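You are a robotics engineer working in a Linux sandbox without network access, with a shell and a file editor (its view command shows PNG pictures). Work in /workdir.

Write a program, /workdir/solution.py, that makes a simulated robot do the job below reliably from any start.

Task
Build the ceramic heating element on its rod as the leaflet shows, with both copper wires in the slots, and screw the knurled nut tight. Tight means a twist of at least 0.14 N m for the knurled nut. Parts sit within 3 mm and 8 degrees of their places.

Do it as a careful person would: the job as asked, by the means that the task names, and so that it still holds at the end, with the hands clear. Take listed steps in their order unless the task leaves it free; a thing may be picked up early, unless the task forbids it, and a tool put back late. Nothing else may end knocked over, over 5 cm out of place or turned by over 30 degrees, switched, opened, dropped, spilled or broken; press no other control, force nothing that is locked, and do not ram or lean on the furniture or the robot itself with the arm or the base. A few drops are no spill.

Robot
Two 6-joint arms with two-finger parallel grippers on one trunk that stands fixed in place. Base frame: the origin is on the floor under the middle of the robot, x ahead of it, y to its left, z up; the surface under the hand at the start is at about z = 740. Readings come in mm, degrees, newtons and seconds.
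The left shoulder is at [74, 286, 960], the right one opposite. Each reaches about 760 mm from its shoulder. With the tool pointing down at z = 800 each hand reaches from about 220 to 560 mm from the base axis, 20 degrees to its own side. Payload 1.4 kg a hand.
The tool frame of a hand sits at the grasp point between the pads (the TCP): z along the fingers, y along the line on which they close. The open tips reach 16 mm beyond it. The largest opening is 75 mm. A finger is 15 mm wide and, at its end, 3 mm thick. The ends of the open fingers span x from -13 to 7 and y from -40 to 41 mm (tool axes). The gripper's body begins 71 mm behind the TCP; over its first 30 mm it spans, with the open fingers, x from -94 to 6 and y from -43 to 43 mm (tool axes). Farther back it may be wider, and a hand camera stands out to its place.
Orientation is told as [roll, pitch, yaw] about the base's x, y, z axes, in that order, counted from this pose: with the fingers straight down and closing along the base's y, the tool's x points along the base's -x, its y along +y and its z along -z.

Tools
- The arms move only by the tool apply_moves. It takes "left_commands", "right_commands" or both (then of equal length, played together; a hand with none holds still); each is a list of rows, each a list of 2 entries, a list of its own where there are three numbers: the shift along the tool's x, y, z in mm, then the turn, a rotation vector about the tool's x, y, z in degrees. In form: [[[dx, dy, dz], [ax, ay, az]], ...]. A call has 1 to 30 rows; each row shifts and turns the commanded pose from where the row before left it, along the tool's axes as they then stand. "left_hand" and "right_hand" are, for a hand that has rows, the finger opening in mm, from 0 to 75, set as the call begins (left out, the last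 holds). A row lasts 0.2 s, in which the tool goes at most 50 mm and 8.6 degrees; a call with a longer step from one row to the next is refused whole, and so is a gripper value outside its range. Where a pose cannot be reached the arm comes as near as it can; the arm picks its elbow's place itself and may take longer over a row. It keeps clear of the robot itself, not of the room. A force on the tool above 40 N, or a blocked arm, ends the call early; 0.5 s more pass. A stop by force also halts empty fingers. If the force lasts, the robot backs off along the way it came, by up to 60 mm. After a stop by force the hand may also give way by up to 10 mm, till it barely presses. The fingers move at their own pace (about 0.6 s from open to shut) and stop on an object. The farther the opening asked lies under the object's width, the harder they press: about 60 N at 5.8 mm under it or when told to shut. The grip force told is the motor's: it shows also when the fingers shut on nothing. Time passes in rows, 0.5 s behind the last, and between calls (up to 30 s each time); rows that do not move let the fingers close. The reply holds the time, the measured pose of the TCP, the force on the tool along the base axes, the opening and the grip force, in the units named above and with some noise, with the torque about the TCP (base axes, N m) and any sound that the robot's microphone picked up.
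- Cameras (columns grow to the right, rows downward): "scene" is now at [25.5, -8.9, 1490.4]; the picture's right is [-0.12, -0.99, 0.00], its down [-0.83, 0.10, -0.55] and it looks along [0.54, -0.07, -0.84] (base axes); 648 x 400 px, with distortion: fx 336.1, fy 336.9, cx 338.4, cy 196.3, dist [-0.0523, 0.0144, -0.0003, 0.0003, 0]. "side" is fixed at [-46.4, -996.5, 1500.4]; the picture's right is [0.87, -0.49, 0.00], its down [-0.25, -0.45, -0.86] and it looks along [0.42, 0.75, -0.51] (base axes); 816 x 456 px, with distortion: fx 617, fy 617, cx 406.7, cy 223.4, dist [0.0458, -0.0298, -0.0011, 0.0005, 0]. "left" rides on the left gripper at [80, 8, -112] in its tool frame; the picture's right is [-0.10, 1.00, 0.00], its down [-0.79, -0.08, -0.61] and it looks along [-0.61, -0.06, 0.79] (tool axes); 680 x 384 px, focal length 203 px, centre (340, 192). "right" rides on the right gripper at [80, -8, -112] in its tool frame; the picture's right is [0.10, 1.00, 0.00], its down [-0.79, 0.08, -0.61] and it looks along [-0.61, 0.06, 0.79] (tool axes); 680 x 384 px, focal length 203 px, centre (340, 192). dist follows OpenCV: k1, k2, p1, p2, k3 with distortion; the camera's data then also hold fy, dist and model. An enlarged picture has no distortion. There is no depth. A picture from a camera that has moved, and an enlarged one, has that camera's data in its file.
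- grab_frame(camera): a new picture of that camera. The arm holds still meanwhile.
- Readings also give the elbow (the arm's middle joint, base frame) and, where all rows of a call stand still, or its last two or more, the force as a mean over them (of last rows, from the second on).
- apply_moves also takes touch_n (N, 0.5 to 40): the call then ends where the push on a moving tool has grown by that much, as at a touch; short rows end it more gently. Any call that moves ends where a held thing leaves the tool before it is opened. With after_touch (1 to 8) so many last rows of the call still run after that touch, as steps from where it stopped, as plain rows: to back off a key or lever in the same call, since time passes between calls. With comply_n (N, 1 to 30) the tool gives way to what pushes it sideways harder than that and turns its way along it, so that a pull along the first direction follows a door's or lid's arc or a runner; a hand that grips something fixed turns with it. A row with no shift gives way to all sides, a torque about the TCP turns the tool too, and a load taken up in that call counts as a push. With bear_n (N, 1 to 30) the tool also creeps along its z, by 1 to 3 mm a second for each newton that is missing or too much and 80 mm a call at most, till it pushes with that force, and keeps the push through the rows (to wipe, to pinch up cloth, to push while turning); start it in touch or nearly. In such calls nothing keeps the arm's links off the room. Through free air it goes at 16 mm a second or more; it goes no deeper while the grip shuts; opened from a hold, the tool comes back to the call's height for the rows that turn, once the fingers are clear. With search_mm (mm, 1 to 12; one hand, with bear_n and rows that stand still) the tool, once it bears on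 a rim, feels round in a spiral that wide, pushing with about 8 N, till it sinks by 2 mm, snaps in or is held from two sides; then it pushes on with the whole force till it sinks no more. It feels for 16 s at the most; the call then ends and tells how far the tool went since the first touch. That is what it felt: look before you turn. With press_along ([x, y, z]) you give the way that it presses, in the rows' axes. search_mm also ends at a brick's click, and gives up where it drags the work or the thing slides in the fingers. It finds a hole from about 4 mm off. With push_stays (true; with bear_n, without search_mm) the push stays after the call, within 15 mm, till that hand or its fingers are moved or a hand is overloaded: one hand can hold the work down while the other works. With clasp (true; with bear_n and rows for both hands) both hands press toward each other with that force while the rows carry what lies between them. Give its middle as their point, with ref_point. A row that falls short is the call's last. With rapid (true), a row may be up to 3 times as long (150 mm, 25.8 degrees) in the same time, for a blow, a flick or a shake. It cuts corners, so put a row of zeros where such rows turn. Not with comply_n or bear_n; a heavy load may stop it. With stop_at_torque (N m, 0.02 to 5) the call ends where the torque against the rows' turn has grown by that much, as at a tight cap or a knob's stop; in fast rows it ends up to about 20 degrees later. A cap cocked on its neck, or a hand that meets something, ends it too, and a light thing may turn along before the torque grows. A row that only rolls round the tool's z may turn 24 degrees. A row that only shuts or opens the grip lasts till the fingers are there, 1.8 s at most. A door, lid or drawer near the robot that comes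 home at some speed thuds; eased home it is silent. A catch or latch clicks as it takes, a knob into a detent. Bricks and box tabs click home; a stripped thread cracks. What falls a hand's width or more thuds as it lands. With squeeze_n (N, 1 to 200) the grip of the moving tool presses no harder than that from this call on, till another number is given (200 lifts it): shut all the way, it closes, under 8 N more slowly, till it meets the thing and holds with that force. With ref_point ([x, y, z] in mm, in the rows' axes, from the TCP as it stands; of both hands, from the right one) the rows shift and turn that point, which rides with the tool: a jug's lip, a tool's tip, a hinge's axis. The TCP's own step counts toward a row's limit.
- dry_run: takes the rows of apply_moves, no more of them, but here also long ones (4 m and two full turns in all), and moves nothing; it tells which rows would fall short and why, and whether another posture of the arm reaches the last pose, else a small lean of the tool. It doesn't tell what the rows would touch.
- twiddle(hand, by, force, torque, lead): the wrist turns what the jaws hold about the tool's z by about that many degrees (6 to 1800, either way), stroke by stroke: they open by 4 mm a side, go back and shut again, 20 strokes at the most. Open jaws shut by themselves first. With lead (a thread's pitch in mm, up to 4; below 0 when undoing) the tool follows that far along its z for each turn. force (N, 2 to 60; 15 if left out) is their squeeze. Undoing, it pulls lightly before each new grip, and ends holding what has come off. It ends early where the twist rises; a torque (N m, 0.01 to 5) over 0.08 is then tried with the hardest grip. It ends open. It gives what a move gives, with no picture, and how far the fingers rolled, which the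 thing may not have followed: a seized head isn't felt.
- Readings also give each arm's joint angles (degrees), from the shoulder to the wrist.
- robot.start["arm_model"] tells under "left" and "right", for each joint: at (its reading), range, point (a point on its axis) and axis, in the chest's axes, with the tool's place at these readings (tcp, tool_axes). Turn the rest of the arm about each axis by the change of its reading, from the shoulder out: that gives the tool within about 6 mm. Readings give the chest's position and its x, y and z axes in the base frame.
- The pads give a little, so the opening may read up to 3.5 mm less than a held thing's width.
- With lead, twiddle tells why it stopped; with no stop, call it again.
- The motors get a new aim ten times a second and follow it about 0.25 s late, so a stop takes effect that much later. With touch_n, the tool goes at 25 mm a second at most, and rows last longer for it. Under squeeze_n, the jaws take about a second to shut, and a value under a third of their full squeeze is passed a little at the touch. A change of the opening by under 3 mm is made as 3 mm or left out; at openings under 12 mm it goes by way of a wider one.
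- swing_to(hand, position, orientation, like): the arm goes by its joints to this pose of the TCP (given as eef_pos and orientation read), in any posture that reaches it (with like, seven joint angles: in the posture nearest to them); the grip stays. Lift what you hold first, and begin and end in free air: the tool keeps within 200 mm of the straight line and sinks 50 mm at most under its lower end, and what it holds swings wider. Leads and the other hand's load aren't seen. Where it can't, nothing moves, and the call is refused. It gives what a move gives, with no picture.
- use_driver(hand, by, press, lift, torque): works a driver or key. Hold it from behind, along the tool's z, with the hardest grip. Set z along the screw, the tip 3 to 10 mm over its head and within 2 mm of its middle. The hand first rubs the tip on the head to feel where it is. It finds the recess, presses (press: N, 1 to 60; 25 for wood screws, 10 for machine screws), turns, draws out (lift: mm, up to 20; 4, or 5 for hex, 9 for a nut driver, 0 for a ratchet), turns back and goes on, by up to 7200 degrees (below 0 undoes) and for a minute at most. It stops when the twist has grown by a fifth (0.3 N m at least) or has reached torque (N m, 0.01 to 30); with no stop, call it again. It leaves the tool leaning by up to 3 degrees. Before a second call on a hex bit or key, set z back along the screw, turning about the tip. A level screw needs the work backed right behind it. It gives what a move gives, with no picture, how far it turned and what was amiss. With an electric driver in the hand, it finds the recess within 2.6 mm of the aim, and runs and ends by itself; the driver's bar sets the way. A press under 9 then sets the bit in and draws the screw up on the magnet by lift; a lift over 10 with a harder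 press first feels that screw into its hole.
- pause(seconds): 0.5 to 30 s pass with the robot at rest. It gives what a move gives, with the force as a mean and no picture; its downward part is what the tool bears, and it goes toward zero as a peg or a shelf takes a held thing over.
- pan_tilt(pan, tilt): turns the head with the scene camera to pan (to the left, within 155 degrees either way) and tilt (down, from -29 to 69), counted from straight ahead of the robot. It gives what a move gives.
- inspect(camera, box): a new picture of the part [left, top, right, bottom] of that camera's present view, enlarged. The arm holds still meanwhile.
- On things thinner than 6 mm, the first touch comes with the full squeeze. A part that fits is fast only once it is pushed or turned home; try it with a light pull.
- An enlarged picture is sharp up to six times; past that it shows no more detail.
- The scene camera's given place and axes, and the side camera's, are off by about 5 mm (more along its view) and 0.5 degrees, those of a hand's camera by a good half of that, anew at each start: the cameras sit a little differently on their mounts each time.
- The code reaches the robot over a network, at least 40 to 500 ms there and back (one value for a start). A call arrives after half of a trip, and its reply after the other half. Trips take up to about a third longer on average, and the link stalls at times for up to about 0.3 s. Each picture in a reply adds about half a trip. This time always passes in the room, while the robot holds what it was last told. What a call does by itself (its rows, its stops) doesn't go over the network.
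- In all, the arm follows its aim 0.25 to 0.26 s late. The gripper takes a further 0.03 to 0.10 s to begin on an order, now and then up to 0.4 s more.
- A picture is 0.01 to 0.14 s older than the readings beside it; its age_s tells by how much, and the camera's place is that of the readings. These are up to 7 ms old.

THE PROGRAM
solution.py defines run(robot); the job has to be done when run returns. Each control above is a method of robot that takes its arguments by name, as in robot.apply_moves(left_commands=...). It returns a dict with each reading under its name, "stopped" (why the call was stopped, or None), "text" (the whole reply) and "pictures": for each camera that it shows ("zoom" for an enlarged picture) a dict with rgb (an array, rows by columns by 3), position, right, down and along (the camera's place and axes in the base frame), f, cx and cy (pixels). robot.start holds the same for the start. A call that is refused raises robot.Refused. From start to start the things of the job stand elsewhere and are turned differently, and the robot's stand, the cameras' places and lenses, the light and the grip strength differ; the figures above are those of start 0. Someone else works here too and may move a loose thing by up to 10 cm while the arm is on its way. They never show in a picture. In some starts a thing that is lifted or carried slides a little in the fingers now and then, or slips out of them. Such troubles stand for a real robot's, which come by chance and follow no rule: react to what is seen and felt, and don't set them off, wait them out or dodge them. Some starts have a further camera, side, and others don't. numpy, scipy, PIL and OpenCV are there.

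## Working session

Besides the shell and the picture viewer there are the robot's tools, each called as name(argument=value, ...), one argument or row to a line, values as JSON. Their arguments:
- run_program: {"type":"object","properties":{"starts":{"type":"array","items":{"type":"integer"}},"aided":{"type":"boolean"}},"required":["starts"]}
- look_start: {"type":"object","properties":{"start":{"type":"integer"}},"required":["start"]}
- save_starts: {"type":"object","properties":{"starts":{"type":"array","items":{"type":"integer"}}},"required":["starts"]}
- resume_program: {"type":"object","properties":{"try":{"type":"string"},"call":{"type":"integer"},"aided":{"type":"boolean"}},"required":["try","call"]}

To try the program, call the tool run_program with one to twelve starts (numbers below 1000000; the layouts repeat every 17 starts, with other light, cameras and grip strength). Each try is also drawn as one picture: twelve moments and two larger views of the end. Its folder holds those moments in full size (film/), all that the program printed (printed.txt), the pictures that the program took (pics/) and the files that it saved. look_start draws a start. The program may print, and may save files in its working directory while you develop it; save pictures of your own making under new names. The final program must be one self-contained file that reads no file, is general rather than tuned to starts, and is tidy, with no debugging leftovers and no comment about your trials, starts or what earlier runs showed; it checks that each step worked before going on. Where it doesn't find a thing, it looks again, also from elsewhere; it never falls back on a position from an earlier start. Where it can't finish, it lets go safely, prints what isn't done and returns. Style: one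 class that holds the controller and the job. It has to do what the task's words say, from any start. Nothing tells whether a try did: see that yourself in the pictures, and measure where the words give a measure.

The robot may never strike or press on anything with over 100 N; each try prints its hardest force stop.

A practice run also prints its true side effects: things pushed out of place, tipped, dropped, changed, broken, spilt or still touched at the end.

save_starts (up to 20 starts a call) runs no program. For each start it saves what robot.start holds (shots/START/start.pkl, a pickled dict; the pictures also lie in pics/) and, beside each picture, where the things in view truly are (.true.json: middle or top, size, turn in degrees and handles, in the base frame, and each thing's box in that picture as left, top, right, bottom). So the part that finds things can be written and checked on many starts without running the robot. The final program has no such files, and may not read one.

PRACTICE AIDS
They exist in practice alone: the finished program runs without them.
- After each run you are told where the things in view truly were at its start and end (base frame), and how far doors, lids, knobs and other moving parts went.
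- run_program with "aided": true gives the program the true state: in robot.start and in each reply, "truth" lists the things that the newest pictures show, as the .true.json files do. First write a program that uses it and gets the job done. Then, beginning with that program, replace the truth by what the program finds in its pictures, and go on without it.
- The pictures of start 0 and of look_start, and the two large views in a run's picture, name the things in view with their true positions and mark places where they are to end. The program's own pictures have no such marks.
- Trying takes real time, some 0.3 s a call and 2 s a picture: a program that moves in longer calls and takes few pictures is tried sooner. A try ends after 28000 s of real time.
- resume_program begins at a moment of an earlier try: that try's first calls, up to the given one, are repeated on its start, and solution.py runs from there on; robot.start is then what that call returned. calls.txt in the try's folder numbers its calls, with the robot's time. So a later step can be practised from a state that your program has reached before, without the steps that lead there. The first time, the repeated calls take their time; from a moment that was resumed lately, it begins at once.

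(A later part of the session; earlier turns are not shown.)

```bash
cd /workdir && cat dev/p4_control.py dev/p5_survey.py
```

```text
# ---------------------------------------------------------------- the robot and the kit, in mm and degrees

HANDS = ("left", "right")
SIDE = {"left": 1, "right": -1}
STRETCHED_ELBOW = 25.0
TREMBLE = np.array([0.9, 2.0, -1.8, 1.8, 1.3, 1.0])
SHOULDER_PLAY = 1.1
SAG_LIMIT = np.array([8.0, 8.0, 14.0, 2.5, 2.5, 2.5])

# Balls that fill one finger and the gripper's body: x, y (of a finger: beyond its pad), z, radius.
FINGER = np.array([(6, 1.5, 15, 1.4), (-4, 1.5, 15, 1.4), (4, 3, 3, 3), (-14, 3, 3, 3), (2, 6, -12, 5),
                   (-26, 6, -12, 5), (-1, 10, -30, 9), (-40, 10, -30, 9), (-5, 14, -55, 13), (-80, 14, -55, 13)])
BODY = np.array([(x, y, -86, 17) for x in (-80, -44, -8) for y in (-29, 0, 29)]
                + [(-44, 0, -125, 34), (-44, 0, -175, 36), (-44, 0, -225, 45),
                   (10, 0, -122, 6), (35, 0, -122, 6), (60, 0, -122, 6), (85, 0, -119, 20)])
GRIP_POINTS = [(3, 0, 10), (4, 0, 12), (5, 0, 14)]
NUT_HOLD = frame(NUT.waist * UP, tool_axes(0, 46)) @ frame(-np.array(GRIP_POINTS[0]))
NUT_STROKE = 96.0
TIGHT_TWIST = 0.28  # N m: twice what the task asks for, as the reading includes some friction
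REGRASP_COST = 7.0
ATTEMPTS = 9


def other(hand):
    return HANDS[hand == "left"]


def above(tool, height):
    """The tool drawn upward in the plane of its fingers."""
    return nudged(tool, height * unit(UP - tool[2, 1] * tool[:3, 1]))


def spin(degrees):
    return frame(axes=turn([0, 0, degrees]))


def rows_for(poses):
    """The steps from each pose to the next, as the robot takes them."""
    steps = [inverse(start) @ end for start, end in zip(poses, poses[1:])]
    return [[step[:3, 3].tolist(), turn_of(step).tolist()] for step in steps]


class Job:
    """Drives the robot and builds the heating element."""

    def __init__(self, robot):
        self.robot = robot
        self.readings = start = robot.start
        chest = frame(start["chest position"], np.array(start["chest axes"]).T)
        self.arms = {hand: arm_of(start["arm_model"][hand], chest) for hand in HANDS}
        self.aim = {hand: self.tool(hand) for hand in HANDS}
        self.sag = {hand: np.zeros(6) for hand in HANDS}
        self.lenses = {name: view_of(start["pictures"][name]) for name in ("scene", *HANDS)}
        self.mounts = {hand: inverse(self.tool(hand)) @ frame(self.lenses[hand].eye, self.lenses[hand].axes.T)
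                       for hand in HANDS}
        self.head = None
        self.loose = []
        self.posts = []
        self.failed_grasps = []
        self.load = None
        self.stacked = 0
        self.tight = False

    # ------------------------------------------------------------ readings and motion

    def call(self, control, **arguments):
        reply = getattr(self.robot, control)(**arguments)
        if "left_eef_pos" in reply:
            self.readings = reply
        return reply

    def tool(self, hand):
        """The tool's pose as it is read."""
        axes = Rotation.from_euler("xyz", self.readings[hand + "_orientation"], degrees=True).as_matrix()
        return frame(self.readings[hand + "_eef_pos"], axes @ tool_axes(0, 0))

    def gap(self, hand):
        return self.readings[hand + "_finger_gap"]

    def outward(self, hand, point):
        """Heading from the hand's shoulder to a point."""
        return heading(point - self.arms[hand].points[0])

    def follow(self, hand, poses, opening=None, **options):
        """Lead the commanded pose through `poses`, one a row. Gives the reason if the arm was stopped."""
        if opening is not None:
            options[hand + "_hand"] = float(opening)
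        for first in range(0, len(poses), 30):
            leg = [self.aim[hand], *poses[first:first + 30]]
            stopped = self.call("apply_moves", **{hand + "_commands": rows_for(leg)}, **options)["stopped"]
            self.aim[hand] = self.tool(hand) if stopped else leg[-1]
            if stopped:
                return stopped
        return None

    def lead(self, hand, poses, **options):
        """Like `follow`, where a stop is a setback."""
        stopped = self.follow(hand, poses, **options)
        if stopped:
            raise RuntimeError(stopped)

    def move(self, hand, *poses, pace=35.0, **options):
        """Go along straight lines through `poses`, at `pace` mm a row."""
        self.lead(hand, route([self.aim[hand], *poses], pace), **options)

    def can_reach(self, hand, *poses):
        rows = rows_for([self.aim[hand], *poses])
        return "short" not in self.call("dry_run", **{hand + "_commands": rows})["text"]

    def ease(self, hand, pose, rows=14):
        """Go a short way while the joints tremble less and less, which undoes their friction."""
        arm = self.arms[hand]
        start, end = solve(arm, [self.aim[hand], pose])[0]
        count = np.arange(rows + 1)[:, None]
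        middle = end + (start - end) * np.maximum(0, 1 - (count + 1) / 3)
        self.lead(hand, chain(arm, middle + TREMBLE * (1 - count / rows) * (-1) ** count)[0])

    def approach(self, hand, pose, gain=0.7):
        """One eased step that brings the read pose to `pose`, allowing for the arm's sag."""
        sag = self.sag[hand]
        target = nudged(pose, -sag[:3], -sag[3:])
        way = difference(target, self.aim[hand])
        if length(way[:3]) > 20 or length(way[3:]) > 5:
            self.move(hand, target, pace=12)
        self.ease(hand, target)
        error = difference(self.tool(hand), pose)
        sag[:] = np.clip(sag + gain * error, -SAG_LIMIT, SAG_LIMIT)
        return error

    def settle(self, hand, pose, level, height):
        """Bring the read pose to within about `level` mm sideways and `height` mm in height of `pose`."""
        for attempt in range(7):
            error = self.approach(hand, pose, 0.6)
            slack = 1 + 0.15 * attempt
            if length(error[:2]) < level * slack and abs(error[2]) < height * slack:
                return True
        return False

    def dip(self, hand, depth, play=SHOULDER_PLAY):
        """Lower the tool by the shoulder alone: the other joints' friction then keeps it from swerving."""
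        arm = self.arms[hand]
        joints = np.tile(solve(arm, self.aim[hand])[0], (6, 1))
        radius = length((self.aim[hand][:3, 3] - chain(arm, joints[0])[2][0, 1])[:2])
        joints[:, 1] += np.linspace(0.7 * play, play + np.degrees(depth / radius), len(joints))
        self.lead(hand, chain(arm, joints)[0])

    def fingers(self, hand, opening, **options):
        self.follow(hand, [self.aim[hand]], opening, **options)

    def look(self, camera, middle, span):
        """An enlarged picture that shows `span` mm from top to bottom round the point `middle`."""
        lens = self.lenses[camera]
        if camera in HANDS:
            pose = self.tool(camera) @ self.mounts[camera]
            lens.eye, lens.axes = pose[:3, 3], pose[:3, :3].T
        depth = (middle - lens.eye) @ lens.axes[2]
        stretch = length(middle - lens.eye) / depth
        half = lens.size / 2 * np.clip(span * stretch * lens.f / depth / lens.size[1], 1 / 6, 1)
        centre = np.clip(project(lens, middle), half, lens.size - half)
        reply = self.call("inspect", camera=camera, box=np.r_[centre - half, centre + half].tolist())
        view = view_of(reply["pictures"]["zoom"])
        if camera in HANDS:
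            view.tool = frame(view.eye, view.axes.T) @ inverse(self.mounts[camera])
        return view

    # ------------------------------------------------------------ keeping clear of things

    def bare_rod(self):
        """How much of the rod stands free above the parts that are on it."""
        return ROD_LENGTH - sum(kind.height for kind in ORDER[:self.stacked])

    def columns(self, ignore):
        """What stands on the table, as upright cylinders: the middle of each one's top, and its radius."""
        tip = self.head[:3, 3]
        found = [(tip, 4), (tip - UP * min(WIRE_DROP, self.bare_rod()), 18), (tip - UP * ROD_LENGTH, 44)]
        found += [(post, 12) for post in self.posts]
        for part in self.loose:
            if part is not ignore:
                wide, high = extent(part.kind, part.pose)
                found.append((part.pose[:3, 3] + high * UP, wide))
        return found

    def distances(self, points, ignore=None):
        """Rough distance of each point from the table and from what stands on it."""
        local = place(inverse(self.head), points)
        height = local[..., 2] + HEAD_HEIGHT
        found = [height + BOARD[2], np.maximum((np.abs(local[..., :2]) - BOARD[:2]).max(-1), height)]
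        for top, radius in self.columns(ignore):
            found.append(np.maximum(length(points[..., :2] - top[:2]) - radius, points[..., 2] - top[2]))
        return np.min(found, 0)

    def elbow_room(self, points):
        """How far each point stays within the space over the board; beyond it stand the leaflet and other things."""
        x, y, z = np.moveaxis(place(inverse(self.head), points) + [0, 0, HEAD_HEIGHT], -1, 0)
        return np.minimum(BOARD[0] + np.minimum(80 + 0.7 * z, 280) - np.abs(x), BOARD[1] + 50 + 0.5 * z - y)

    def clearance(self, poses, opening, ignore=None):
        """For each tool pose the room round the fingers' ends, round the rest of the gripper, and to the sides."""
        poses = np.reshape(poses, (-1, 4, 4))
        fingers = [(FINGER + [0, opening / 2, 0, 0]) * [1, side, 1, 1] for side in (1, -1)]
        balls = np.vstack([*fingers, BODY])
        points = balls[:, :3] @ poses[:, :3, :3].transpose(0, 2, 1) + poses[:, None, :3, 3]
        room, around = self.distances(points, ignore) - balls[:, 3], self.elbow_room(points) - balls[:, 3]
        return room[:, balls[:, 2] > 0].min(1), room[:, balls[:, 2] <= 0].min(1), around.min(1)

    def rest_pose(self, hand):
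        """A pose beside the robot that leaves the table in the scene camera's sight."""
        return frame(self.arms[hand].points[0] + [170, 70 * SIDE[hand], 80], tool_axes(15 * SIDE[hand], 15))

    def raised(self, hand, pose, height):
        """The pose lifted to `height`, and drawn in toward the arm as far as its reach demands."""
        inward = unit((self.arms[hand].points[0] - pose[:3, 3]) * [1, 1, 0])
        lift = max(0.0, height - pose[2, 3]) * UP
        options = [nudged(pose, lift + inward * back) for back in range(0, 200, 10)]
        return options[np.argmax(solve(self.arms[hand], options)[1] > 3)]

    def travel(self, hand, goal, opening=None):
        """Go from one free pose to another, over what lies between them."""
        start, arm, tip = self.aim[hand], self.arms[hand], self.head[2, 3]
        ways = [[self.raised(hand, start, height), self.raised(hand, goal, height)] for height in (tip - 70, tip + 65)]
        yaw = self.outward(hand, self.head[:3, 3]) / 2
        near = frame(arm.points[0] * [1, 1, 0] + polar(340, np.radians(yaw), tip + 70), tool_axes(yaw, 35))
        ways.append([ways[1][0], near, ways[1][1]])
        for way in ways:
            poses = route(way, 15)
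            if solve(arm, poses)[1].min() > 0 and np.min(self.clearance(poses, 75)[:2]) > 35:
                break
        self.move(hand, *way, goal, opening=opening)

    def park(self, hand):
        if length(difference(self.aim[hand], self.rest_pose(hand))[:3]) > 1:
            if self.head is None:
                self.move(hand, self.rest_pose(hand))
            else:
                self.travel(hand, self.rest_pose(hand))

    # ------------------------------------------------------------ finding the kit

    def face_table(self):
        """Take both hands out of the scene camera's way."""
        for hand in HANDS:
            self.park(hand)

    def find_head(self):
        """The head stands in the middle of the kit's board, with its wires along the board."""
        self.face_table()
        for pan, tilt in ((0, 55), (0, 45), (20, 55), (-20, 55)):
            self.call("pan_tilt", pan=pan, tilt=tilt)
            self.lenses["scene"] = view_of(self.call("grab_frame", camera="scene")["pictures"]["scene"])
            board = find_board(self.look("scene", MAP.mean((0, 1)) + UP * TABLE_HEIGHT, 800))
            if board is not None:
                self.head = nudged(board, UP * HEAD_HEIGHT)
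                return
        raise RuntimeError("the kit's board is not in sight")

    def survey(self, wanted):
        """Find the loose parts. While the wanted kind does not show, look from other places too."""
        self.face_table()
        self.loose = []
        middle = self.head[:3, 3] - UP * HEAD_HEIGHT
        self.search("scene", self.look("scene", middle, 800))
        if not self.posts and not self.stacked:
            self.note_posts()
        for (back, aside), hand in product(((130, 190), (60, 110)), HANDS):
            if any(part.kind is wanted for part in self.loose):
                return
            self.park(other(hand))
            spot = self.head[:3, 3] + [-back, aside * SIDE[hand], 70]
            self.travel(hand, frame(spot, tool_axes(heading(middle - spot) / 2, 10)), 75)
            self.search(hand, self.look(hand, middle, 2000))

    def missing(self, kind):
        """How many parts of this kind are neither on the rod nor known on the table."""
        return sum(due is kind for due in ORDER[self.stacked:]) - sum(part.kind is kind for part in self.loose)

    def is_taken(self, spot, margin):
        return any(length(part.pose[:2, 3] - spot[:2]) < part.kind.radius + margin for part in self.loose)

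    def search(self, camera, overview):
        """Look closely at the overview's round spots until no part is missing."""
        views, doubtful = [], []
        margin = 6 if camera == "scene" else 25
        stack = place(self.head, np.outer(np.linspace(self.bare_rod(), HEAD_HEIGHT, 20), -UP))
        for spot in round_spots(overview):
            kinds = [kind for kind in KINDS if self.missing(kind) > 0]
            hidden = length(np.cross(stack - overview.eye, unit(spot - overview.eye))).min() < 16 + margin
            if hidden or not kinds or self.is_taken(spot, margin) or self.elbow_room(spot) < -10 - margin:
                continue
            if not any(shows(view, spot, 42) for view in views):
                views.append(self.look(camera, spot, 180))
            view = next((view for view in views if shows(view, spot, 42)), views[-1])
            fits = [recognise(view, kind, spot, 24) for kind in kinds if has_tint(view, kind, spot, 20)]
            if fits:
                part = max(fits, key=score_of)
                self.note_fit(view, part, spot)
                part.pose = self.at_rest(part.kind, part.pose, view.eye)
                misses = sum(length(grasp[:3, 3] - part.pose[:3, 3]) < 30 for grasp in self.failed_grasps)
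                part.score -= 0.2 * (misses > 1 and camera == "scene")
                if not self.is_taken(part.pose[:3, 3], margin):
                    (self.loose if part.score > 0.62 else doubtful).append(part)
        for part in sorted(doubtful, key=score_of, reverse=True):
            if part.score > 0.48 and self.missing(part.kind) > 0 and not self.is_taken(part.pose[:3, 3], margin):
                self.loose.append(part)

    def note_fit(self, *a): pass

    def at_rest(self, kind, pose, eye):
        """The pose moved along the line of sight until the part rests on the board, a post or the table."""
        if kind.flips and pose[2, 2] < 0:
            pose = pose @ FLIP
        level = abs(pose[2, 2]) > np.cos(np.radians(13))
        if level:
            pose = frame(pose[:3, 3], swing(pose[:3, 2], UP * np.sign(pose[2, 2])) @ pose[:3, :3])
        sight, high = pose[:3, 3] - eye, extent(kind, pose)[1]
        on_table, on_board, on_post = (nudged(pose, sight * (TABLE_HEIGHT + ground + high - pose[2, 3]) / sight[2])
                                       for ground in (0, BOARD[2], BOARD[2] + POST_HEIGHT))
        beyond = (np.abs(place(inverse(self.head), on_board[:3, 3])[:2]) - BOARD[:2]).max()
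        if beyond > (3 if level or abs(pose[2, 2]) < 0.2 else -15):
            return on_table
        return on_post if any(length(post[:2] - on_post[:2, 3]) < 8 for post in self.posts) else on_board

    def note_posts(self):
        """The disc and the washer wait on low posts."""
        for part in self.loose:
            if part.kind is DISC or part.kind is WASHER:
                sight = part.pose[:3, 3] - self.lenses["scene"].eye
                part.pose = nudged(part.pose, sight * POST_HEIGHT / sight[2])
                self.posts.append(part.pose[:3, 3])

    def is_on_rod(self, kind):
        """Whether the scene camera shows the part in the next place on the rod."""
        self.face_table()
        seat = self.head @ frame(UP * (kind.height / 2 - self.bare_rod() + 4 * (kind is NUT)))
        view = self.look("scene", seat[:3, 3], 150)
        view.screens = [(partial(inside, head_model(self.bare_rod())[0]), self.head)]
        fit = best_stance(view, kind, seat, (0,), 22)
        offset = length(np.cross(fit.pose[:3, 3] - seat[:3, 3], unit(seat[:3, 3] - view.eye)))
        self.note_seat(view, fit, seat, offset)
        return fit.score > 0.45 and offset < 8.5 and fit.pose[2, 2] > 0.9

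    def note_seat(self, *a): pass
```

```bash
cd /workdir && cat dev/p6_stack.py
```

```text
    # ------------------------------------------------------------ choosing a grasp

    def hover(self, head, kind, gap):
        """Pose of a part whose underside is `gap` mm above the rod's tip."""
        return head @ frame(UP * (gap + kind.height / 2))

    def threading_options(self, hand, kind, grips):
        """For each pose of the part in the tool: its best turn on the rod, and the cost of that."""
        holds = np.linalg.inv(np.reshape(grips, (-1, 4, 4)))
        facing = self.outward(hand, self.head[:3, 3]) + 30 * (kind is NUT)
        yaws = np.degrees(np.arctan2(holds[:, 1, 2], holds[:, 0, 2])) + heading(self.head[:3, 0])
        turns = 180 * np.round((facing - yaws) / 180) if kind.slots else wrapped(facing - yaws)
        holds = np.array([spin(degrees) for degrees in turns]) @ holds
        room = np.min([solve(self.arms[hand], self.hover(self.head, kind, gap) @ holds)[1]
                       for gap in (30, -self.bare_rod())], 0)
        lean = np.degrees(np.arccos(np.clip(-holds[:, 2, 2], -1, 1)))
        roll = np.degrees(np.arcsin(np.clip(np.abs(holds[:, 2, 1]), 0, 1)))
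        cost = np.maximum(0, 25 - room) / 8 + np.abs(lean - 46) / 8 + roll / 8
        if kind.slots:
            slant = np.abs(wrapped(yaws - heading(self.head[:3, 1]), 180))
            cost += np.interp(slant, [0, 20, 32, 50, 65, 90], [0.8, 0, 0, 2, 5, 20])
        fits = (room > 1) & (lean > 27) & (lean < 65) & (roll < 20) & (holds[:, 2, 0] < 0)
        return turns, np.where(fits, cost, np.inf)

    def free_spot(self, hand, ignore):
        """A place on the board that has room round it and suits the hand."""
        spots = place(self.head, [(x, y, -HEAD_HEIGHT) for x in range(-220, 221, 20) for y in range(-80, 81, 20)])
        shoulder = self.arms[hand].points[0] * [1, 1, 0]
        lanes = spots[:, None] + unit(shoulder - spots * [1, 1, 0])[:, None] * np.array([[0], [60], [120]])
        room = np.min([length(lanes[..., :2] - top[:2]) - radius for top, radius in self.columns(ignore)], 0)
        room = (room + [0, 15, 15]).min(1)
        return spots[np.argmax(np.minimum(room, 75) - 0.15 * length(spots[:, :2] - shoulder[:2] - [430, 0]))]

    def resting_options(self, hand, kind, grips, ignore=None):
        """For each pose of the part in the tool: the best tool pose to set it down from, and its cost.

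        Best is upright, with the slots across the arm's way; else on its side, with its top toward the arm.
        """
        spot = self.free_spot(hand, ignore)
        outward = self.outward(hand, spot)
        owners, poses, costs = [], [], []
        for number, grip in enumerate(grips):
            upright = np.degrees(np.arctan2(-grip[0, 2], -grip[2, 2]))
            for tilt, yaw in product((0, 90, 180, 270), outward + np.arange(-90, 91, 15)):
                lean = wrapped(upright + tilt)
                if not -52 < lean < 60:
                    continue
                axes = tool_axes(yaw, lean)
                part = frame(axes=axes) @ grip
                if tilt % 180:
                    astray = abs(wrapped(heading(-part[:3, 2]) - outward, 180 if kind.flips else 360))
                    costs.append(10 + np.interp(astray, [30, 90, 180], [0, 6, 30]))
                else:
                    astray = kind.slots * abs(wrapped(heading(part[:3, 1]) - outward, 180))
                    costs.append(np.interp(astray, [25, 60, 90], [0, 2, 8]) + 40 * (tilt > 0 and not kind.flips))
                poses.append(frame(spot + UP * extent(kind, part)[1] - part[:3, 3], axes))
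                owners.append(number)
        poses, owners = np.array(poses), np.array(owners)
        tips, body, _ = self.clearance(poses, 2 * kind.radius + 14, ignore)
        room = np.minimum(solve(self.arms[hand], poses)[1], solve(self.arms[hand], frame(45 * UP) @ poses)[1])
        costs = costs + np.maximum(0, 25 - room) / 8 + 50 * (room < 3)
        costs += np.maximum(0, 12 - body) / 2 + np.maximum(0, -tips)
        best = [np.argmin(np.where(owners == number, costs, np.inf)) for number in range(len(grips))]
        return poses[best], costs[best]

    def grasps(self, hand, part):
        """Tool poses that pinch the part across its axis without touching anything else, and their costs."""
        kind, axis = part.kind, part.pose[:3, 2]
        middle = place(part.pose, kind.waist * UP)
        poses, costs = [], []
        for yaw, lean in product(self.outward(hand, middle) + np.arange(-90, 91, 6), (0, 12, 24, 34, 42, 46, 50, 55)):
            level = tool_axes(yaw, lean)
            across = np.cross(axis, level[:, 2])
            across = unit(across) * np.sign(across @ level[:, 1]) if length(across) > 0.15 else level[:, 1]
            if abs(across @ axis) < 0.05 and abs(across[2]) < 0.65:
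                axes = np.c_[np.cross(across, level[:, 2]), across, level[:, 2]]
                poses += [frame(middle - axes @ point, axes) for point in GRIP_POINTS]
                costs += [2 * abs(across[2]) + shallow for shallow in (0.0, 0.5, 2.5)]
        poses, costs = np.array(poses), np.array(costs)
        tips, body, around = self.clearance(poses, 2 * kind.radius + 18, part)
        room = np.minimum(*(solve(self.arms[hand], [above(pose, rise) for pose in poses])[1] for rise in (0, 45)))
        sight = middle + ((poses @ self.mounts[hand])[:, None, :3, 3] - middle) * np.array([[0.3], [0.5], [0.7]])
        screened = np.maximum(0, 8 - self.distances(sight + 5 * UP, part).min(1))
        costs += np.maximum(0, 25 - room) / 8 + np.maximum(0, 16 - body) / 3 + 2 * np.maximum(0, 2 - tips)
        costs += np.maximum(0, 20 - around) / 5 + screened / 3
        for failed in self.failed_grasps:
            costs += 4 * (length(poses[:, :3, 3] - failed[:3, 3]) < 30) * (poses[:, :3, 2] @ failed[:3, 2] > 0.95)
        usable = (tips > -1.5) & (body > 5) & (room > 4)
        return poses[usable], costs[usable]

    def plans(self, part):
        """Ways to take the part: `direct` ones lead on to the rod, the others to a better place to lie."""
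        found = []
        grasps = {hand: self.grasps(hand, part) for hand in HANDS}
        for direct, (hand, (poses, costs)) in product((True, False), grasps.items()):
            if not len(poses) or not direct and any(plan.direct and plan.cost < REGRASP_COST for plan in found):
                continue
            for lie in [part.pose, part.pose @ FLIP][:1 + (direct and part.kind.flips)]:
                grips = np.linalg.inv(poses) @ lie
                after = (self.threading_options(hand, part.kind, grips)[1] if direct
                         else self.resting_options(hand, part.kind, grips, part)[1] + REGRASP_COST)
                found += [Record(part=part, hand=hand, lie=lie, tool=tool, cost=cost, direct=direct)
                          for tool, cost in zip(poses, costs + after) if cost < 60]
        return found

    def choose_plan(self, kind):
        """The cheapest way to take a part of this kind that the arm can really follow."""
        plans = [plan for part in self.loose if part.kind is kind for plan in self.plans(part)]
        if not plans:
            raise RuntimeError(f"no {kind.name} that can be grasped is in sight")
        plan = min(plans, key=lambda option: option.cost)
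        refused = []
        for plan in sorted(plans, key=lambda option: option.cost):
            if all(hand != plan.hand or length(difference(plan.tool, tool)) > 12 for hand, tool in refused):
                if self.can_reach(plan.hand, self.raised(plan.hand, plan.tool, self.head[2, 3]), plan.tool):
                    return plan
                refused.append((plan.hand, plan.tool))
        raise RuntimeError(f"the {kind.name} is out of reach")

    # ------------------------------------------------------------ picking and setting down

    def sight(self, hand, kind, expected, reach, span, doubt):
        """Find a part near its expected pose with a hand camera."""
        view = self.look(hand, expected[:3, 3], span)
        fit = locate(view, kind.model, [expected], reach, doubt)
        fit.pose = keep_turn(kind, fit.pose, expected)
        fit.grip, fit.view = inverse(view.tool) @ fit.pose, view
        return fit

    def find(self, hand, kind, expected, *search):
        fit = self.sight(hand, kind, expected, *search)
        if fit.score < SEEN:
            raise RuntimeError(f"the {kind.name} is not where it was")
        return fit

    def pick(self, plan):
        """Take a part up, and check that it came along."""
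        hand, kind, hold = plan.hand, plan.part.kind, inverse(plan.lie) @ plan.tool
        self.failed_grasps.append(plan.tool)
        self.park(other(hand))
        self.travel(hand, above(plan.tool, 45), 2 * kind.radius + 20)
        fit = self.find(hand, kind, plan.lie, 30, 95, (20, 5))
        self.move(hand, above(fit.pose @ hold, 36), above(fit.pose @ hold, 16), pace=12)
        self.approach(hand, above(fit.pose @ hold, 7))
        for _ in range(4):
            fit = self.find(hand, kind, fit.pose, 6, 55, (5, 2))
            error = difference(self.tool(hand), fit.pose @ hold)
            if length(error[:2]) < 2 and abs(error[2]) < 2:
                break
            self.settle(hand, fit.pose @ hold, 1.3, 1.4)
        else:
            if length(error[:3]) > 6:
                raise RuntimeError(f"the hand does not get to the {kind.name}")
        self.fingers(hand, 0, squeeze_n=40 if kind is WASHER else 22)
        self.load = Record(hand=hand, kind=kind, grip=inverse(self.tool(hand)) @ fit.pose,
                           ground=fit.pose[2, 3] - plan.lie[2, 3])
        self.loose = [part for part in self.loose if part is not plan.part]
        self.move(hand, nudged(self.aim[hand], 55 * UP), pace=12)
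        self.check_load()
        self.failed_grasps.pop()

    def holds_load(self):
        return self.load is not None and self.gap(self.load.hand) > 2 * self.load.kind.radius - 8

    def check_load(self):
        """Measure anew how the part sits in the fingers."""
        hand, kind = self.load.hand, self.load.kind
        if not self.holds_load():
            raise RuntimeError(f"the {kind.name} is not in the fingers")
        expected = self.tool(hand) @ self.load.grip
        fit = self.sight(hand, kind, expected, 8, 58, (5, 4, 0.1 if kind is WASHER else 3))
        if fit.score < SEEN + 0.1:
            pivoted = [nudged(expected, degrees=self.tool(hand)[:3, 1] * degrees) for degrees in range(-40, 41, 8)]
            wider = locate(fit.view, kind.model, pivoted, 14, (8, 6), 8)
            if wider.score > fit.score + 0.05:
                fit = self.sight(hand, kind, keep_turn(kind, wider.pose, expected), 4, 58, (5, 4))
        if fit.score < SEEN:
            raise RuntimeError(f"the {kind.name} does not show in the fingers")
        self.load.grip = fit.grip

    def lower(self, hand, way, step):
        """Go down by `way` mm, or until the hand no longer follows. Tells whether it got there."""
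        floor = self.tool(hand)[2, 3] - way
        while self.tool(hand)[2, 3] > floor + 2:
            before = self.tool(hand)[2, 3]
            drop = np.clip(before - floor, 5, step)
            self.move(hand, nudged(self.aim[hand], -drop * UP), pace=6)
            if before - self.tool(hand)[2, 3] < drop / 3:
                return False
        return True

    def release(self, hand, opening):
        self.fingers(hand, opening)
        self.load = None

    def set_down(self):
        """Put the held part on a free place of the board."""
        hand, kind = self.load.hand, self.load.kind
        tool = nudged(self.resting_options(hand, kind, [self.load.grip])[0][0], UP * self.load.ground)
        self.travel(hand, nudged(tool, 45 * UP))
        self.move(hand, nudged(tool, 18 * UP), pace=10)
        self.lower(hand, self.tool(hand)[2, 3] - tool[2, 3] + 7, 6)
        self.move(hand, nudged(self.aim[hand], 2 * UP))
        self.release(hand, 2 * kind.radius + 14)
        self.move(hand, nudged(self.aim[hand], 55 * UP), pace=12)

    # ------------------------------------------------------------ threading

    def rod_view(self, hand, tip, shown, margin):
        """A picture of the top `shown` mm of the rod, in which the held part counts as a screen."""
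        view = self.look(hand, tip - UP * shown / 2, shown + 2 * margin)
        view.screens = [(partial(inside, self.load.kind.model[0]), view.tool @ self.load.grip)]
        return view

    def sight_rod(self, hand, expected, reach):
        """Fit of the head's pose as the hand's camera has it, from the wires or else from the top part."""
        bare, doubt = self.bare_rod(), 4 if reach > 10 else 1
        view, model = self.rod_view(hand, expected[:3, 3], min(bare + 15, 120), reach + 3), head_model(bare)
        if len(model) == 1:
            return self.sight_top(view, expected, reach, doubt)
        rolls = (-4, -2, 0, 2, 4) if reach > 10 else (0,)
        fit = locate(view, model, [nudged(expected, degrees=view.axes[2] * roll) for roll in rolls], reach, (20, doubt))
        guesses = [nudged(fit.pose, degrees=UP * yaw) for yaw in (doubt + 1) * np.linspace(-1.5, 1.5, 5)]
        fit = max((locate(view, model, [guess], 2.5 * doubt, (10, 3), 1) for guess in guesses), key=score_of)
        fit = refine(view, model, fit.pose, (20, 6), (3, 2, 2, 2))
        self.note_rod(view, model, fit)
        return fit

    def sight_top(self, view, head, reach, doubt):
        """Fit of the head's pose as it follows from the topmost wide part on the rod."""
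        count = min(self.stacked, ORDER.index(WASHER))
        kind = ORDER[count - 1]
        depth = ROD_LENGTH - sum(part.height for part in ORDER[:count]) + kind.height / 2
        guesses = [head @ frame(-depth * UP) @ spin(yaw) for yaw in ((-7, 0, 7) if kind.slots else (0,))]
        model = kind.model if count == self.stacked else COVERED_DISC
        fit = locate(view, model, guesses, reach, (10, doubt + 2))
        self.note_rod(view, model, fit)
        fit.pose = frame(place(fit.pose, depth * UP), swing(head[:3, 2], fit.pose[:3, 2]) @ head[:3, :3])
        return fit

    def sight_tip(self, hand, head):
        """The head's pose, made exact at the rod's tip from a close picture."""
        bare = self.bare_rod()
        view, model = self.rod_view(hand, head[:3, 3], min(bare, 40), 8), head_model(min(bare, 50))
        fit = locate(view, model, [head], 3, (3, 0.1, 0.1))
        self.note_rod(view, model, fit)
        if fit.score < 0.3:
            return head
        return gauged(view, fit.pose) if len(model) > 1 else fit.pose

    def note_rod(self, *a): pass

    def over_rod(self, head, gap):
        """The tool pose that holds the part's underside `gap` mm above the rod's tip."""
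        turns, costs = self.threading_options(self.load.hand, self.load.kind, self.load.grip)
        if np.isinf(costs[0]):
            raise RuntimeError(f"the {self.load.kind.name} sits badly in the fingers")
        return self.hover(head, self.load.kind, gap) @ spin(turns[0]) @ inverse(self.load.grip)

    def underside(self, head):
        """Middle of the held part's underside, from the rod's tip."""
        pose = inverse(head) @ self.tool(self.load.hand) @ self.load.grip
        return place(pose, -UP * self.load.kind.height / 2)

    def thread(self):
        """Bring the held part's hole over the rod's tip and on to it. Gives the head's pose as seen."""
        hand = self.load.hand
        self.travel(hand, self.over_rod(self.head, 30))
        for lift in (0, 12, 24):
            if lift:
                self.move(hand, self.over_rod(self.head, 30 + lift), pace=8)
            self.check_load()
            fit = self.sight_rod(hand, self.head, 24 + lift / 2)
            if fit.score > SEEN:
                break
        else:
            raise RuntimeError("the rod does not show")
        head = fit.pose
        for beyond in (0, 0, 2, -2, 4, -4):
            self.move(hand, self.over_rod(head, 19), pace=6)
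            self.settle(hand, self.over_rod(head, 11), 1.8, 2.5)
            self.check_load()
            fit = self.sight_rod(hand, head, 5)
            head = self.sight_tip(hand, fit.pose if fit.score > SEEN else head)
            ahead = unit(self.tool(hand)[:3, 2] * [1, 1, 0])
            self.settle(hand, nudged(self.over_rod(head, 6), ahead * beyond), 0.6, 2.5)
            if self.enter(head):
                return head
            self.move(hand, nudged(self.aim[hand], 20 * UP), pace=6)
        raise RuntimeError(f"the {self.load.kind.name} does not go on the rod")

    def enter(self, head):
        """Dip the held part on to the rod. False if it meets the tip instead."""
        hand, kind, before = self.load.hand, self.load.kind, self.load.grip
        for attempt in range(3):
            self.dip(hand, *((4, 0) if attempt else (self.underside(head)[2] + 7,)))
            if kind is NUT and attempt == 1:
                self.twist_load(-60)
            self.check_load()
            shift = difference(self.load.grip, before)
            if length(shift[:3]) > 3 or angle(self.load.grip[:3, 2], before[:3, 2]) > 7:
                return False
            if self.underside(head)[2] < -3.5 and (attempt or kind is not NUT):
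                return length(self.underside(head)[:2]) < 6 + 4 * (kind is NUT)
        return False

    def twist_load(self, degrees):
        """Turn the held part about its own axis."""
        hand, part = self.load.hand, self.aim[self.load.hand] @ self.load.grip
        self.lead(hand, [pose @ inverse(self.load.grip) for pose in route([part, part @ spin(degrees)], 30)])

    def slide_home(self, head):
        """Lower the threaded part over the wires to just above its seat."""
        hand, kind = self.load.hand, self.load.kind
        if kind.slots:
            self.lower(hand, self.underside(head)[2] + WIRE_DROP - 6, 30)
            self.lower(hand, self.underside(head)[2] + WIRE_DROP + 10, 10)
            for degrees in (7, -14, 21, -28, 0):
                if self.underside(head)[2] < -WIRE_DROP - 4:
                    break
                if not degrees:
                    raise RuntimeError(f"the {kind.name}'s slots do not meet the wires")
                self.twist_load(degrees)
        tool = inverse(head) @ self.tool(hand)
        fingertip = place(tool, [7, 0, 16])[2]
        to_seat = min(self.underside(head)[2], fingertip) + self.bare_rod() - 3
        to_palm = fingertip + 87 / -tool[2, 2] - 12
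        self.lower(hand, min(to_seat, to_palm), 30)

    def withdraw(self, hand):
        """Draw the open fingers back from the rod."""
        back = -unit(self.tool(hand)[:3, 2] * [1, 1, 0])
        self.move(hand, nudged(self.aim[hand], 45 * back + 20 * UP), pace=15)

    def mount(self, kind):
        """Put a part of this kind on the rod, or else where it can be grasped better."""
        if not any(part.kind is kind for part in self.loose):
            self.survey(kind)
        plan = self.choose_plan(kind)
        self.pick(plan)
        if not plan.direct:
            self.set_down()
            return
        head = self.thread()
        if kind is not NUT:
            self.slide_home(head)
        self.release(plan.hand, 2 * kind.radius + 25)
        self.withdraw(plan.hand)
```

```bash
cd /workdir && cat dev/p7_nut.py dev/p9_run.py dev/spy.py dev/full.py; cat dev/t11.py; cat blob.py; cat dev/lib.py dev/logs.py
```

```text
    # ------------------------------------------------------------ screwing the nut down

    def sight_nut(self, hand):
        """How far the open hand is from its place round the nut, and the gap that is left under the nut."""
        fit = self.find(hand, NUT, self.tool(hand) @ inverse(NUT_HOLD), 12, 70, (5, 3))
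        seated = (NUT.height + DISC.height) / 2 + WASHER.height
        disc = locate(fit.view, COVERED_DISC, [fit.pose @ frame(-UP * (seated + 3))], 6, (5, 2))
        error = difference(fit.view.tool @ inverse(NUT_HOLD), fit.pose) * [1, 1, 1, 1, 1, 0]
        return Record(pose=fit.pose, error=error, gap=place(inverse(disc.pose), fit.pose[:3, 3])[2] - seated)

    def arc_to(self, hand, end):
        """Tool poses that swing the hand round the nut to `end`, a commanded pose of the nut."""
        return [pose @ NUT_HOLD for pose in route([self.aim[hand] @ inverse(NUT_HOLD), end], 30)]

    def twist(self, hand):
        return self.readings[hand + "_moment"][2]

    def feel_twist(self, hand, end, friction):
        """Turn the nut in small steps until it resists enough. Gives the twist that was reached."""
        self.fingers(hand, 0, squeeze_n=50)
        start, most = self.aim[hand] @ inverse(NUT_HOLD), 0.0
        way = difference(end, start)
        for share in np.linspace(0, 1, 25)[1:]:
            self.lead(hand, [nudged(start, way[:3] * share, way[3:] * share) @ NUT_HOLD] * 2)
            most = max(most, self.twist(hand) - friction)
            if most > TIGHT_TWIST:
                break
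        return most

    def tighten(self, attempt):
        """Screw the nut down stroke by stroke, letting go in between, until it is seated and tight."""
        tip = self.head[:3, 3]
        hand = sorted(HANDS, key=lambda side: length(tip - self.arms[side].points[0]))[attempt % 2]
        nut = frame(tip - 3 * UP) @ spin(self.outward(hand, tip) + NUT_STROKE / 2)
        self.park(other(hand))
        self.travel(hand, nudged(nut @ NUT_HOLD, 45 * UP), 46)
        nut = self.find(hand, NUT, nut, 24, 85, (20, 5)).pose
        self.move(hand, nudged(nut @ NUT_HOLD, 35 * UP), nudged(nut @ NUT_HOLD, 12 * UP), pace=10)
        self.settle(hand, nut @ NUT_HOLD, 2, 2)
        start = self.aim[hand] @ inverse(NUT_HOLD)
        end = start @ spin(-NUT_STROKE)
        self.lead(hand, self.arc_to(hand, end))
        frictions, gaps, stopped, twist = [self.twist(hand)], [], None, 0.0
        for _ in range(60):
            seen = self.sight_nut(hand)
            gaps.append(seen.gap)
            if twist > TIGHT_TWIST and seen.gap < 2.2:
                self.tight = True
                self.withdraw(hand)
                return
            stalled = len(gaps) > 6 and gaps[-7] - gaps[-1] < 0.5
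            if len(gaps) > 14 and gaps[-15] - gaps[-1] < 0.5:
                break
            if not stopped and twist < TIGHT_TWIST:
                end = nudged(end, -0.7 * seen.error[:3], -0.5 * seen.error[3:])
            start = self.return_to(hand, start)
            if stopped or stalled or seen.gap < 1.2:
                stopped, twist = None, self.feel_twist(hand, end, np.median(frictions))
            else:
                self.fingers(hand, 0, squeeze_n=20)
                stopped, twist = self.follow(hand, self.arc_to(hand, end), stop_at_torque=0.2), 0.0
                frictions.append(self.twist(hand))
            self.fingers(hand, 46)
        raise RuntimeError("the nut does not get tight")

    def return_to(self, hand, start):
        """Swing the open hand back round the nut and centre it there. Gives a better `start` for the next time."""
        self.lead(hand, self.arc_to(hand, start))
        seen = self.sight_nut(hand)
        if length(seen.error[:2]) > 3.5 or abs(seen.error[2]) > 2.5:
            self.settle(hand, seen.pose @ NUT_HOLD, 2, 1.8)
        return nudged(start, -0.7 * seen.error[:3], -0.5 * seen.error[3:])

    # ------------------------------------------------------------ the job

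    def let_go(self):
        """Get the hands up out of the work, and put down what they hold."""
        tip = self.head[:3, 3]
        for hand in HANDS:
            if not (self.holds_load() and self.load.hand == hand):
                self.fingers(hand, max(self.gap(hand), 50))
            here = self.tool(hand)[:3, 3]
            height = tip[2] + 35 if length(here[:2] - tip[:2]) < 50 else TABLE_HEIGHT + 80
            if here[2] < height:
                self.follow(hand, route([self.aim[hand], nudged(self.aim[hand], UP * (height - here[2]))], 10))
        if self.holds_load():
            self.set_down()
        self.load = None

    def step(self, attempt):
        """Try the next step of the leaflet, and see whether it worked."""
        stage = self.stacked
        try:
            if stage < len(ORDER):
                self.mount(ORDER[stage])
            else:
                self.tighten(attempt)
        except (RuntimeError, self.robot.Refused) as setback:
            print("Setback:", setback)
            self.let_go()
        self.stacked = min(stage, len(ORDER) - 1)
        if self.is_on_rod(ORDER[self.stacked]):
            self.stacked += 1
        else:
            self.loose, self.tight = [], False

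    def work(self):
        self.find_head()
        attempts = [0] * (len(ORDER) + 1)
        while not self.tight and attempts[self.stacked] < ATTEMPTS:
            attempts[self.stacked] += 1
            try:
                self.step(attempts[self.stacked] - 1)
            except (RuntimeError, self.robot.Refused) as setback:
                print("Setback:", setback)

    def report(self):
        if self.tight:
            print("The element is built and its nut is tight.")
        else:
            undone = [f"put on the {kind.name}" for kind in ORDER[self.stacked:]] + ["tighten the nut"]
            print("Not done: " + ", ".join(undone) + ".")


def run(robot):
    job = Job(robot)
    try:
        job.work()
    except RuntimeError as problem:
        print("Stopped:", problem)
    job.report()


# ================================================================ development harness
import pickle, builtins, time, traceback
np.set_printoptions(precision=2, suppress=True, linewidth=220)
_out = open('out.txt', 'w')
def print(*a, **k): builtins.print(*a, **k, file=_out); _out.flush()
LOG = []; TRUTH = {}; CUR = Record(t=0)
class Spy:
    def __init__(s, robot):
        s._r = robot; s.start = robot.start; s.Refused = robot.Refused; s.note('start', {}, robot.start)
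    def note(s, name, k, r):
        LOG.append((name, k, {a: b for a, b in r.items() if a != 'pictures'},
                    {c: {a: (b if a != 'rgb' else cv2.imencode('.jpg', b[..., ::-1], [1, 96, cv2.IMWRITE_JPEG_SAMPLING_FACTOR, cv2.IMWRITE_JPEG_SAMPLING_FACTOR_444])[1]) for a, b in p.items()} for c, p in r.get('pictures', {}).items()}))
        CUR.t = r.get('t', CUR.t)
        if r.get('stopped'): print('  !! stopped', len(LOG) - 1, name, r['stopped'])
        txt = r.get('text', '')
        for line in txt.split('\n'):
            if 'sound' in line.lower() or 'hear' in line.lower(): print('  !! sound', len(LOG) - 1, line)
        for n in {t['name'] for t in r.get('truth', [])}: TRUTH[n] = [t for t in r['truth'] if t['name'] == n]
    def __getattr__(s, name):
        def f(**k):
            r = getattr(s._r, name)(**k); s.note(name, k, r); return r
        return f
def truth(name, near=None):
    L = TRUTH.get(name, [])
    if near is not None and L: L = [min(L, key=lambda t: length(np.array(t['centre']) - near))]
    return [(*map(int, t['centre']), int(t['yaw']), t['tilt']) for t in L]
def overlay(view, *mp):
    im = (255 * (view.rgb[..., ::-1] / view.rgb.max()) ** .7).astype(np.uint8).copy()
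    for m, pose in mp:
        for q in outline(view, m, pose)[1]: cv2.circle(im, tuple(np.round(q * 16).astype(int)), 10, (0, 255, 0), -1, cv2.LINE_AA, 4)
    return im[::-1, ::-1].copy() if view.axes[1, 2] > 0 else im
def pic(name, view, *mp): cv2.imwrite(f'v{len(LOG) - 1:04d}_{name}.jpg', overlay(view, *mp))
def say(*a): print(f'[{len(LOG) - 1} {CUR.t:.0f}s]', *a)
def save(): pickle.dump(LOG, open('log.pkl', 'wb'))
class Dev(Job):
    def show(s,h,tag=''):
        r=s.readings; say(tag,h[0],s.tool(h)[:3,3],'err',difference(s.tool(h),s.aim[h]),'F',r[h+'_force'],'M',r[h+'_moment'],'gap',r[h+'_finger_gap'],r[h+'_finger_force'])
    def look(s,*a):
        s.view=super().look(*a); return s.view
    def sight(s,hand,kind,expected,*a):
        f=super().sight(hand,kind,expected,*a); pic(kind.name[-4:].strip(),s.view,(kind.model,f.pose))
        say('sight',hand[0],kind.name[-6:],a[0],'sc %.2f ag %.2f st %.2f'%(f.score,sweep(s.view,kind.model,f.pose,0,1).score,stain(s.view,kind,f.pose)),difference(f.pose,expected).round(1),'grip',f.grip[:3,3].round(1),'gap',s.gap(hand),truth(kind.name,f.pose[:3,3])); return f
    def note_rod(s,view,model,fit):
        pic('rod',view,(model,fit.pose)); say('  rod fit',round(fit.score,2),difference(fit.pose,s.head).round(1))
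    def note_fit(s,view,part,spot):
        if part.score>.4: pic('fit'+part.kind.name[-3:],view,(part.kind.model,part.pose)); say('  found',part.kind.name,round(part.score,2),part.pose[:3,3].round(),'tilt',round(angle(part.pose[:3,2],UP)),truth(part.kind.name,part.pose[:3,3]))
    def note_seat(s,view,fit,seat,offset):
        pic('seat',view,(fit.kind.model,fit.pose)); say('SEAT',fit.kind.name,round(fit.score,2),'off',round(offset,1),difference(fit.pose,seat).round(1),truth(fit.kind.name,seat[:3,3]),truth('element head'))
    def survey(s,k):
        super().survey(k); say('SURVEY',[(p.kind.name[-4:],*p.pose[:3,3].round().astype(int).tolist()) for p in s.loose])
    def sight_tip(s,hand,*a):
        h=super().sight_tip(hand,*a)
        P=s.view.tool@s.load.grip; T=truth(s.load.kind.name,P[:3,3]); TH=truth('element head')
        rel=s.head[:3,:3]@place(inverse(h),P[:3,3]); z=heading(s.tool(hand)[:3,2])
        say('  tip moved',difference(h,a[0])[:3].round(1),*(('az',round(z),'err(fwd,left,up)',(turn([0,0,-z])@(rel-(np.array(T[0][:3])-TH[0][:3]-[0,0,81]))).round(1),TH[0]) if T and TH else ()))
        return h
    def enter(s,head):
        ok=super().enter(head); say('ENTER',s.load.kind.name,ok,s.underside(head).round(1)); return ok
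    def lower(s,hand,*a):
        ok=super().lower(hand,*a); say('  lower',np.round(a,1),ok,s.tool(hand)[:3,3].round(1),'lag',round(s.tool(hand)[2,3]-s.aim[hand][2,3],1),s.readings[hand+'_force']); return ok
    def twist_load(s,d):
        say('  twist load',d); super().twist_load(d)
    def set_down(s):
        say('SET DOWN'); super().set_down()
    def settle(s,hand,*a):
        n=len(LOG); ok=super().settle(hand,*a); say('  settle',len(LOG)-n,ok,difference(s.tool(hand),a[0]).round(1)); return ok
    def choose_plan(s,kind):
        t=time.time(); p=super().choose_plan(kind); T=p.tool
        say('PLAN',kind.name,p.lie[:3,3].round(),p.hand,'direct' if p.direct else 'REGRASP','yaw',round(heading(T[:3,2])),'lean',round(angle(T[:3,2],-UP)),'cost',round(p.cost,1),(inverse(T)@p.lie)[:3,3].round(),round(time.time()-t,1)); return p
    def sight_nut(s,hand):
        n=super().sight_nut(hand); say('  nut',n.error.round(1),'gap',round(n.gap,2),'Mz',s.twist(hand)); return n
    def feel_twist(s,hand,end,fr):
        n=len(LOG); t=super().feel_twist(hand,end,fr); say('TWIST',round(t,2),'friction',fr,[e[2][hand+'_moment'][2] for e in LOG[n:]]); return t
    def step(s,attempt):
        s.snap(); say('STEP',s.stacked,attempt); super().step(attempt)
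    def snap(s):
        d={k:v for k,v in s.__dict__.items() if k not in('robot','view')}
        d['readings']={k:v for k,v in d['readings'].items() if k!='pictures'}
        d['lenses']={k:Record(**{a:b for a,b in v.__dict__.items() if a!='rgb'}) for k,v in d['lenses'].items()}
        pickle.dump(d,open(f'state_{len(LOG)-1:04d}.pkl','wb'))
    def fingerpic(s,h,tag,span=55):
        T=s.tool(h); v=s.look(h,place(T,[3,0,10]),span); im=(255*(v.rgb[...,::-1]/v.rgb.max())**.6).astype(np.uint8).copy()
        cv2.imwrite(f'v{len(LOG)-1:04d}_{tag}.jpg',im[::-1,::-1]); return v
def restored(robot,blob):
    import base64,zlib
    s=Dev.__new__(Dev); s.__dict__.update(pickle.loads(zlib.decompress(base64.b64decode(blob)))); s.robot=Spy(robot)
    K={k.name:k for k in ORDER}
    for p in s.loose+[s.load]*bool(s.load): p.kind=K[p.kind.name]
    return s
def finish(s,f):
    try: f()
    except Exception: print(traceback.format_exc())
    s.report(); say('END'); save()
def run(robot):
    s=Dev(Spy(robot)); finish(s,s.work)
import sys,time; sys.path.insert(0,'dev')
from lib import *
import json
AX={}
for n in (17,26,27,28,32,33):
    pass
class T(Job):
    def can_reach(s,*a): return True
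from fake import Fake
LAY={17:0,26:9,27:10,28:11,32:15,33:16}
for n in range(17):
    st=pickle.load(open(f'shots/{n}/start.pkl','rb')); K={k.name:k for k in KINDS}
    src=[k for k,v in LAY.items() if v==n]
    if src:
        s=T(Fake(src[0])); s.park=lambda h:0; s.find_head(); s.survey(SPACER)
    else:
        s=T(Record(start=st)); tr={}
        for c in ('scene','left','right','side'):
            try: J=json.load(open(f'shots/{n}/pics/000_{c}.true.json'))
            except Exception: continue
            for t in (J if isinstance(J,list) else J.get('things',[])): tr[(t['name'],tuple(t['centre']))]=t
        y0=[t['centre'][1]+{'end disc':210,'thick washer':110,'element head':0}[t['name']] for t in tr.values() if t['name'] in('end disc','thick washer','element head')][0]
        s.head=frame([520,y0,914],turn([0,0,-90])); s.loose=[Record(kind=K[t['name']],pose=frame(t['centre'],turn([0,0,t['yaw']]))) for t in tr.values() if t['name'] in K]
        s.posts=[p.pose[:3,3] for p in s.loose if p.kind in(DISC,WASHER)] if 0 else [np.array([550,y0-210,767.]),np.array([460,y0-110,763.])]
    print(n,end=': '); t0=time.time()
    for k in ORDER:
        try:
            p=s.choose_plan(k); print(k.name[-4:],p.hand[0],'' if p.direct else 'REGRASP',round(heading(p.tool[:3,2])),round(angle(p.tool[:3,2],-UP)),'c%.1f'%p.cost,end=' | ')
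            s.loose=[q for q in s.loose if q is not p.part]
        except RuntimeError as e: print('**',e,len([q for q in s.loose if q.kind is k]),end=' | ')
        s.stacked+=1
    print(round(time.time()-t0))
import sys,base64,zlib
open('/workdir/dev/blob.py','w').write('BLOB=%r\n'%base64.b64encode(zlib.compress(open(sys.argv[1],'rb').read())).decode())
import sys; sys.path.insert(0,'/workdir/dev'); sys.path.insert(0,'/workdir')
from logs import *; from mos import mosaic
import glob as _g
exec(compile(''.join(open(_f).read() for _f in sorted(_g.glob('/workdir/dev/p[0-9]_*.py'))),'/workdir/solution.py','exec'))
np.set_printoptions(precision=2,suppress=True,linewidth=220)
def overlay(view, *mp):
    im = (255 * (view.rgb[..., ::-1] / view.rgb.max()) ** .7).astype(np.uint8).copy()
    for m, pose in mp:
        for q in outline(view, m, pose)[1]: cv2.circle(im, tuple(np.round(q * 16).astype(int)), 10, (0, 255, 0), -1, cv2.LINE_AA, 4)
    return im[::-1, ::-1].copy() if view.axes[1, 2] > 0 else im
def tool_at(L,i,h):
    r=[e[2] for e in L[:i+1] if h+'_eef_pos' in e[2]][-1]
    return frame(r[h+'_eef_pos'],Rotation.from_euler('xyz',r[h+'_orientation'],degrees=True).as_matrix()@np.diag([-1,1,-1.]))
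def true_at(L,i,name):
    for e in L[i::-1]:
        T=[t for t in e[2].get('truth',[]) if t['name']==name]
        if T: return T
def replay(L):
    """commanded poses after each call"""
    s=L[0][2]; chest=frame(s['chest position'],np.array(s['chest axes']).T)
    arms={h:arm_of(s['arm_model'][h],chest) for h in ('left','right')}
    aim={h:tool_at(L,0,h) for h in arms}; out=[]
    for i,e in enumerate(L):
        rows={}
        for h in arms:
            if h+'_commands' in e[1]:
                rows[h]=[]
                for d,w in e[1][h+'_commands']: aim[h]=aim[h]@frame(d,turn(w)); rows[h].append(aim[h])
                if e[2]['stopped']: aim[h]=tool_at(L,i,h)
        out.append(rows)
    return arms,out
import pickle,cv2,numpy as np,glob
def load(run):
    L=pickle.load(open(glob.glob(f'/workdir/runs/{run}*')[0]+'/log.pkl','rb'))
    for e in L:
        for c,p in e[3].items():
            if 'rgb' in p and p['rgb'].ndim<3:
                jpg=p['rgb'].ravel()[0]==255; p['rgb']=cv2.imdecode(p['rgb'],1)
                if jpg: p['rgb']=p['rgb'][...,::-1].copy()
    return L
```

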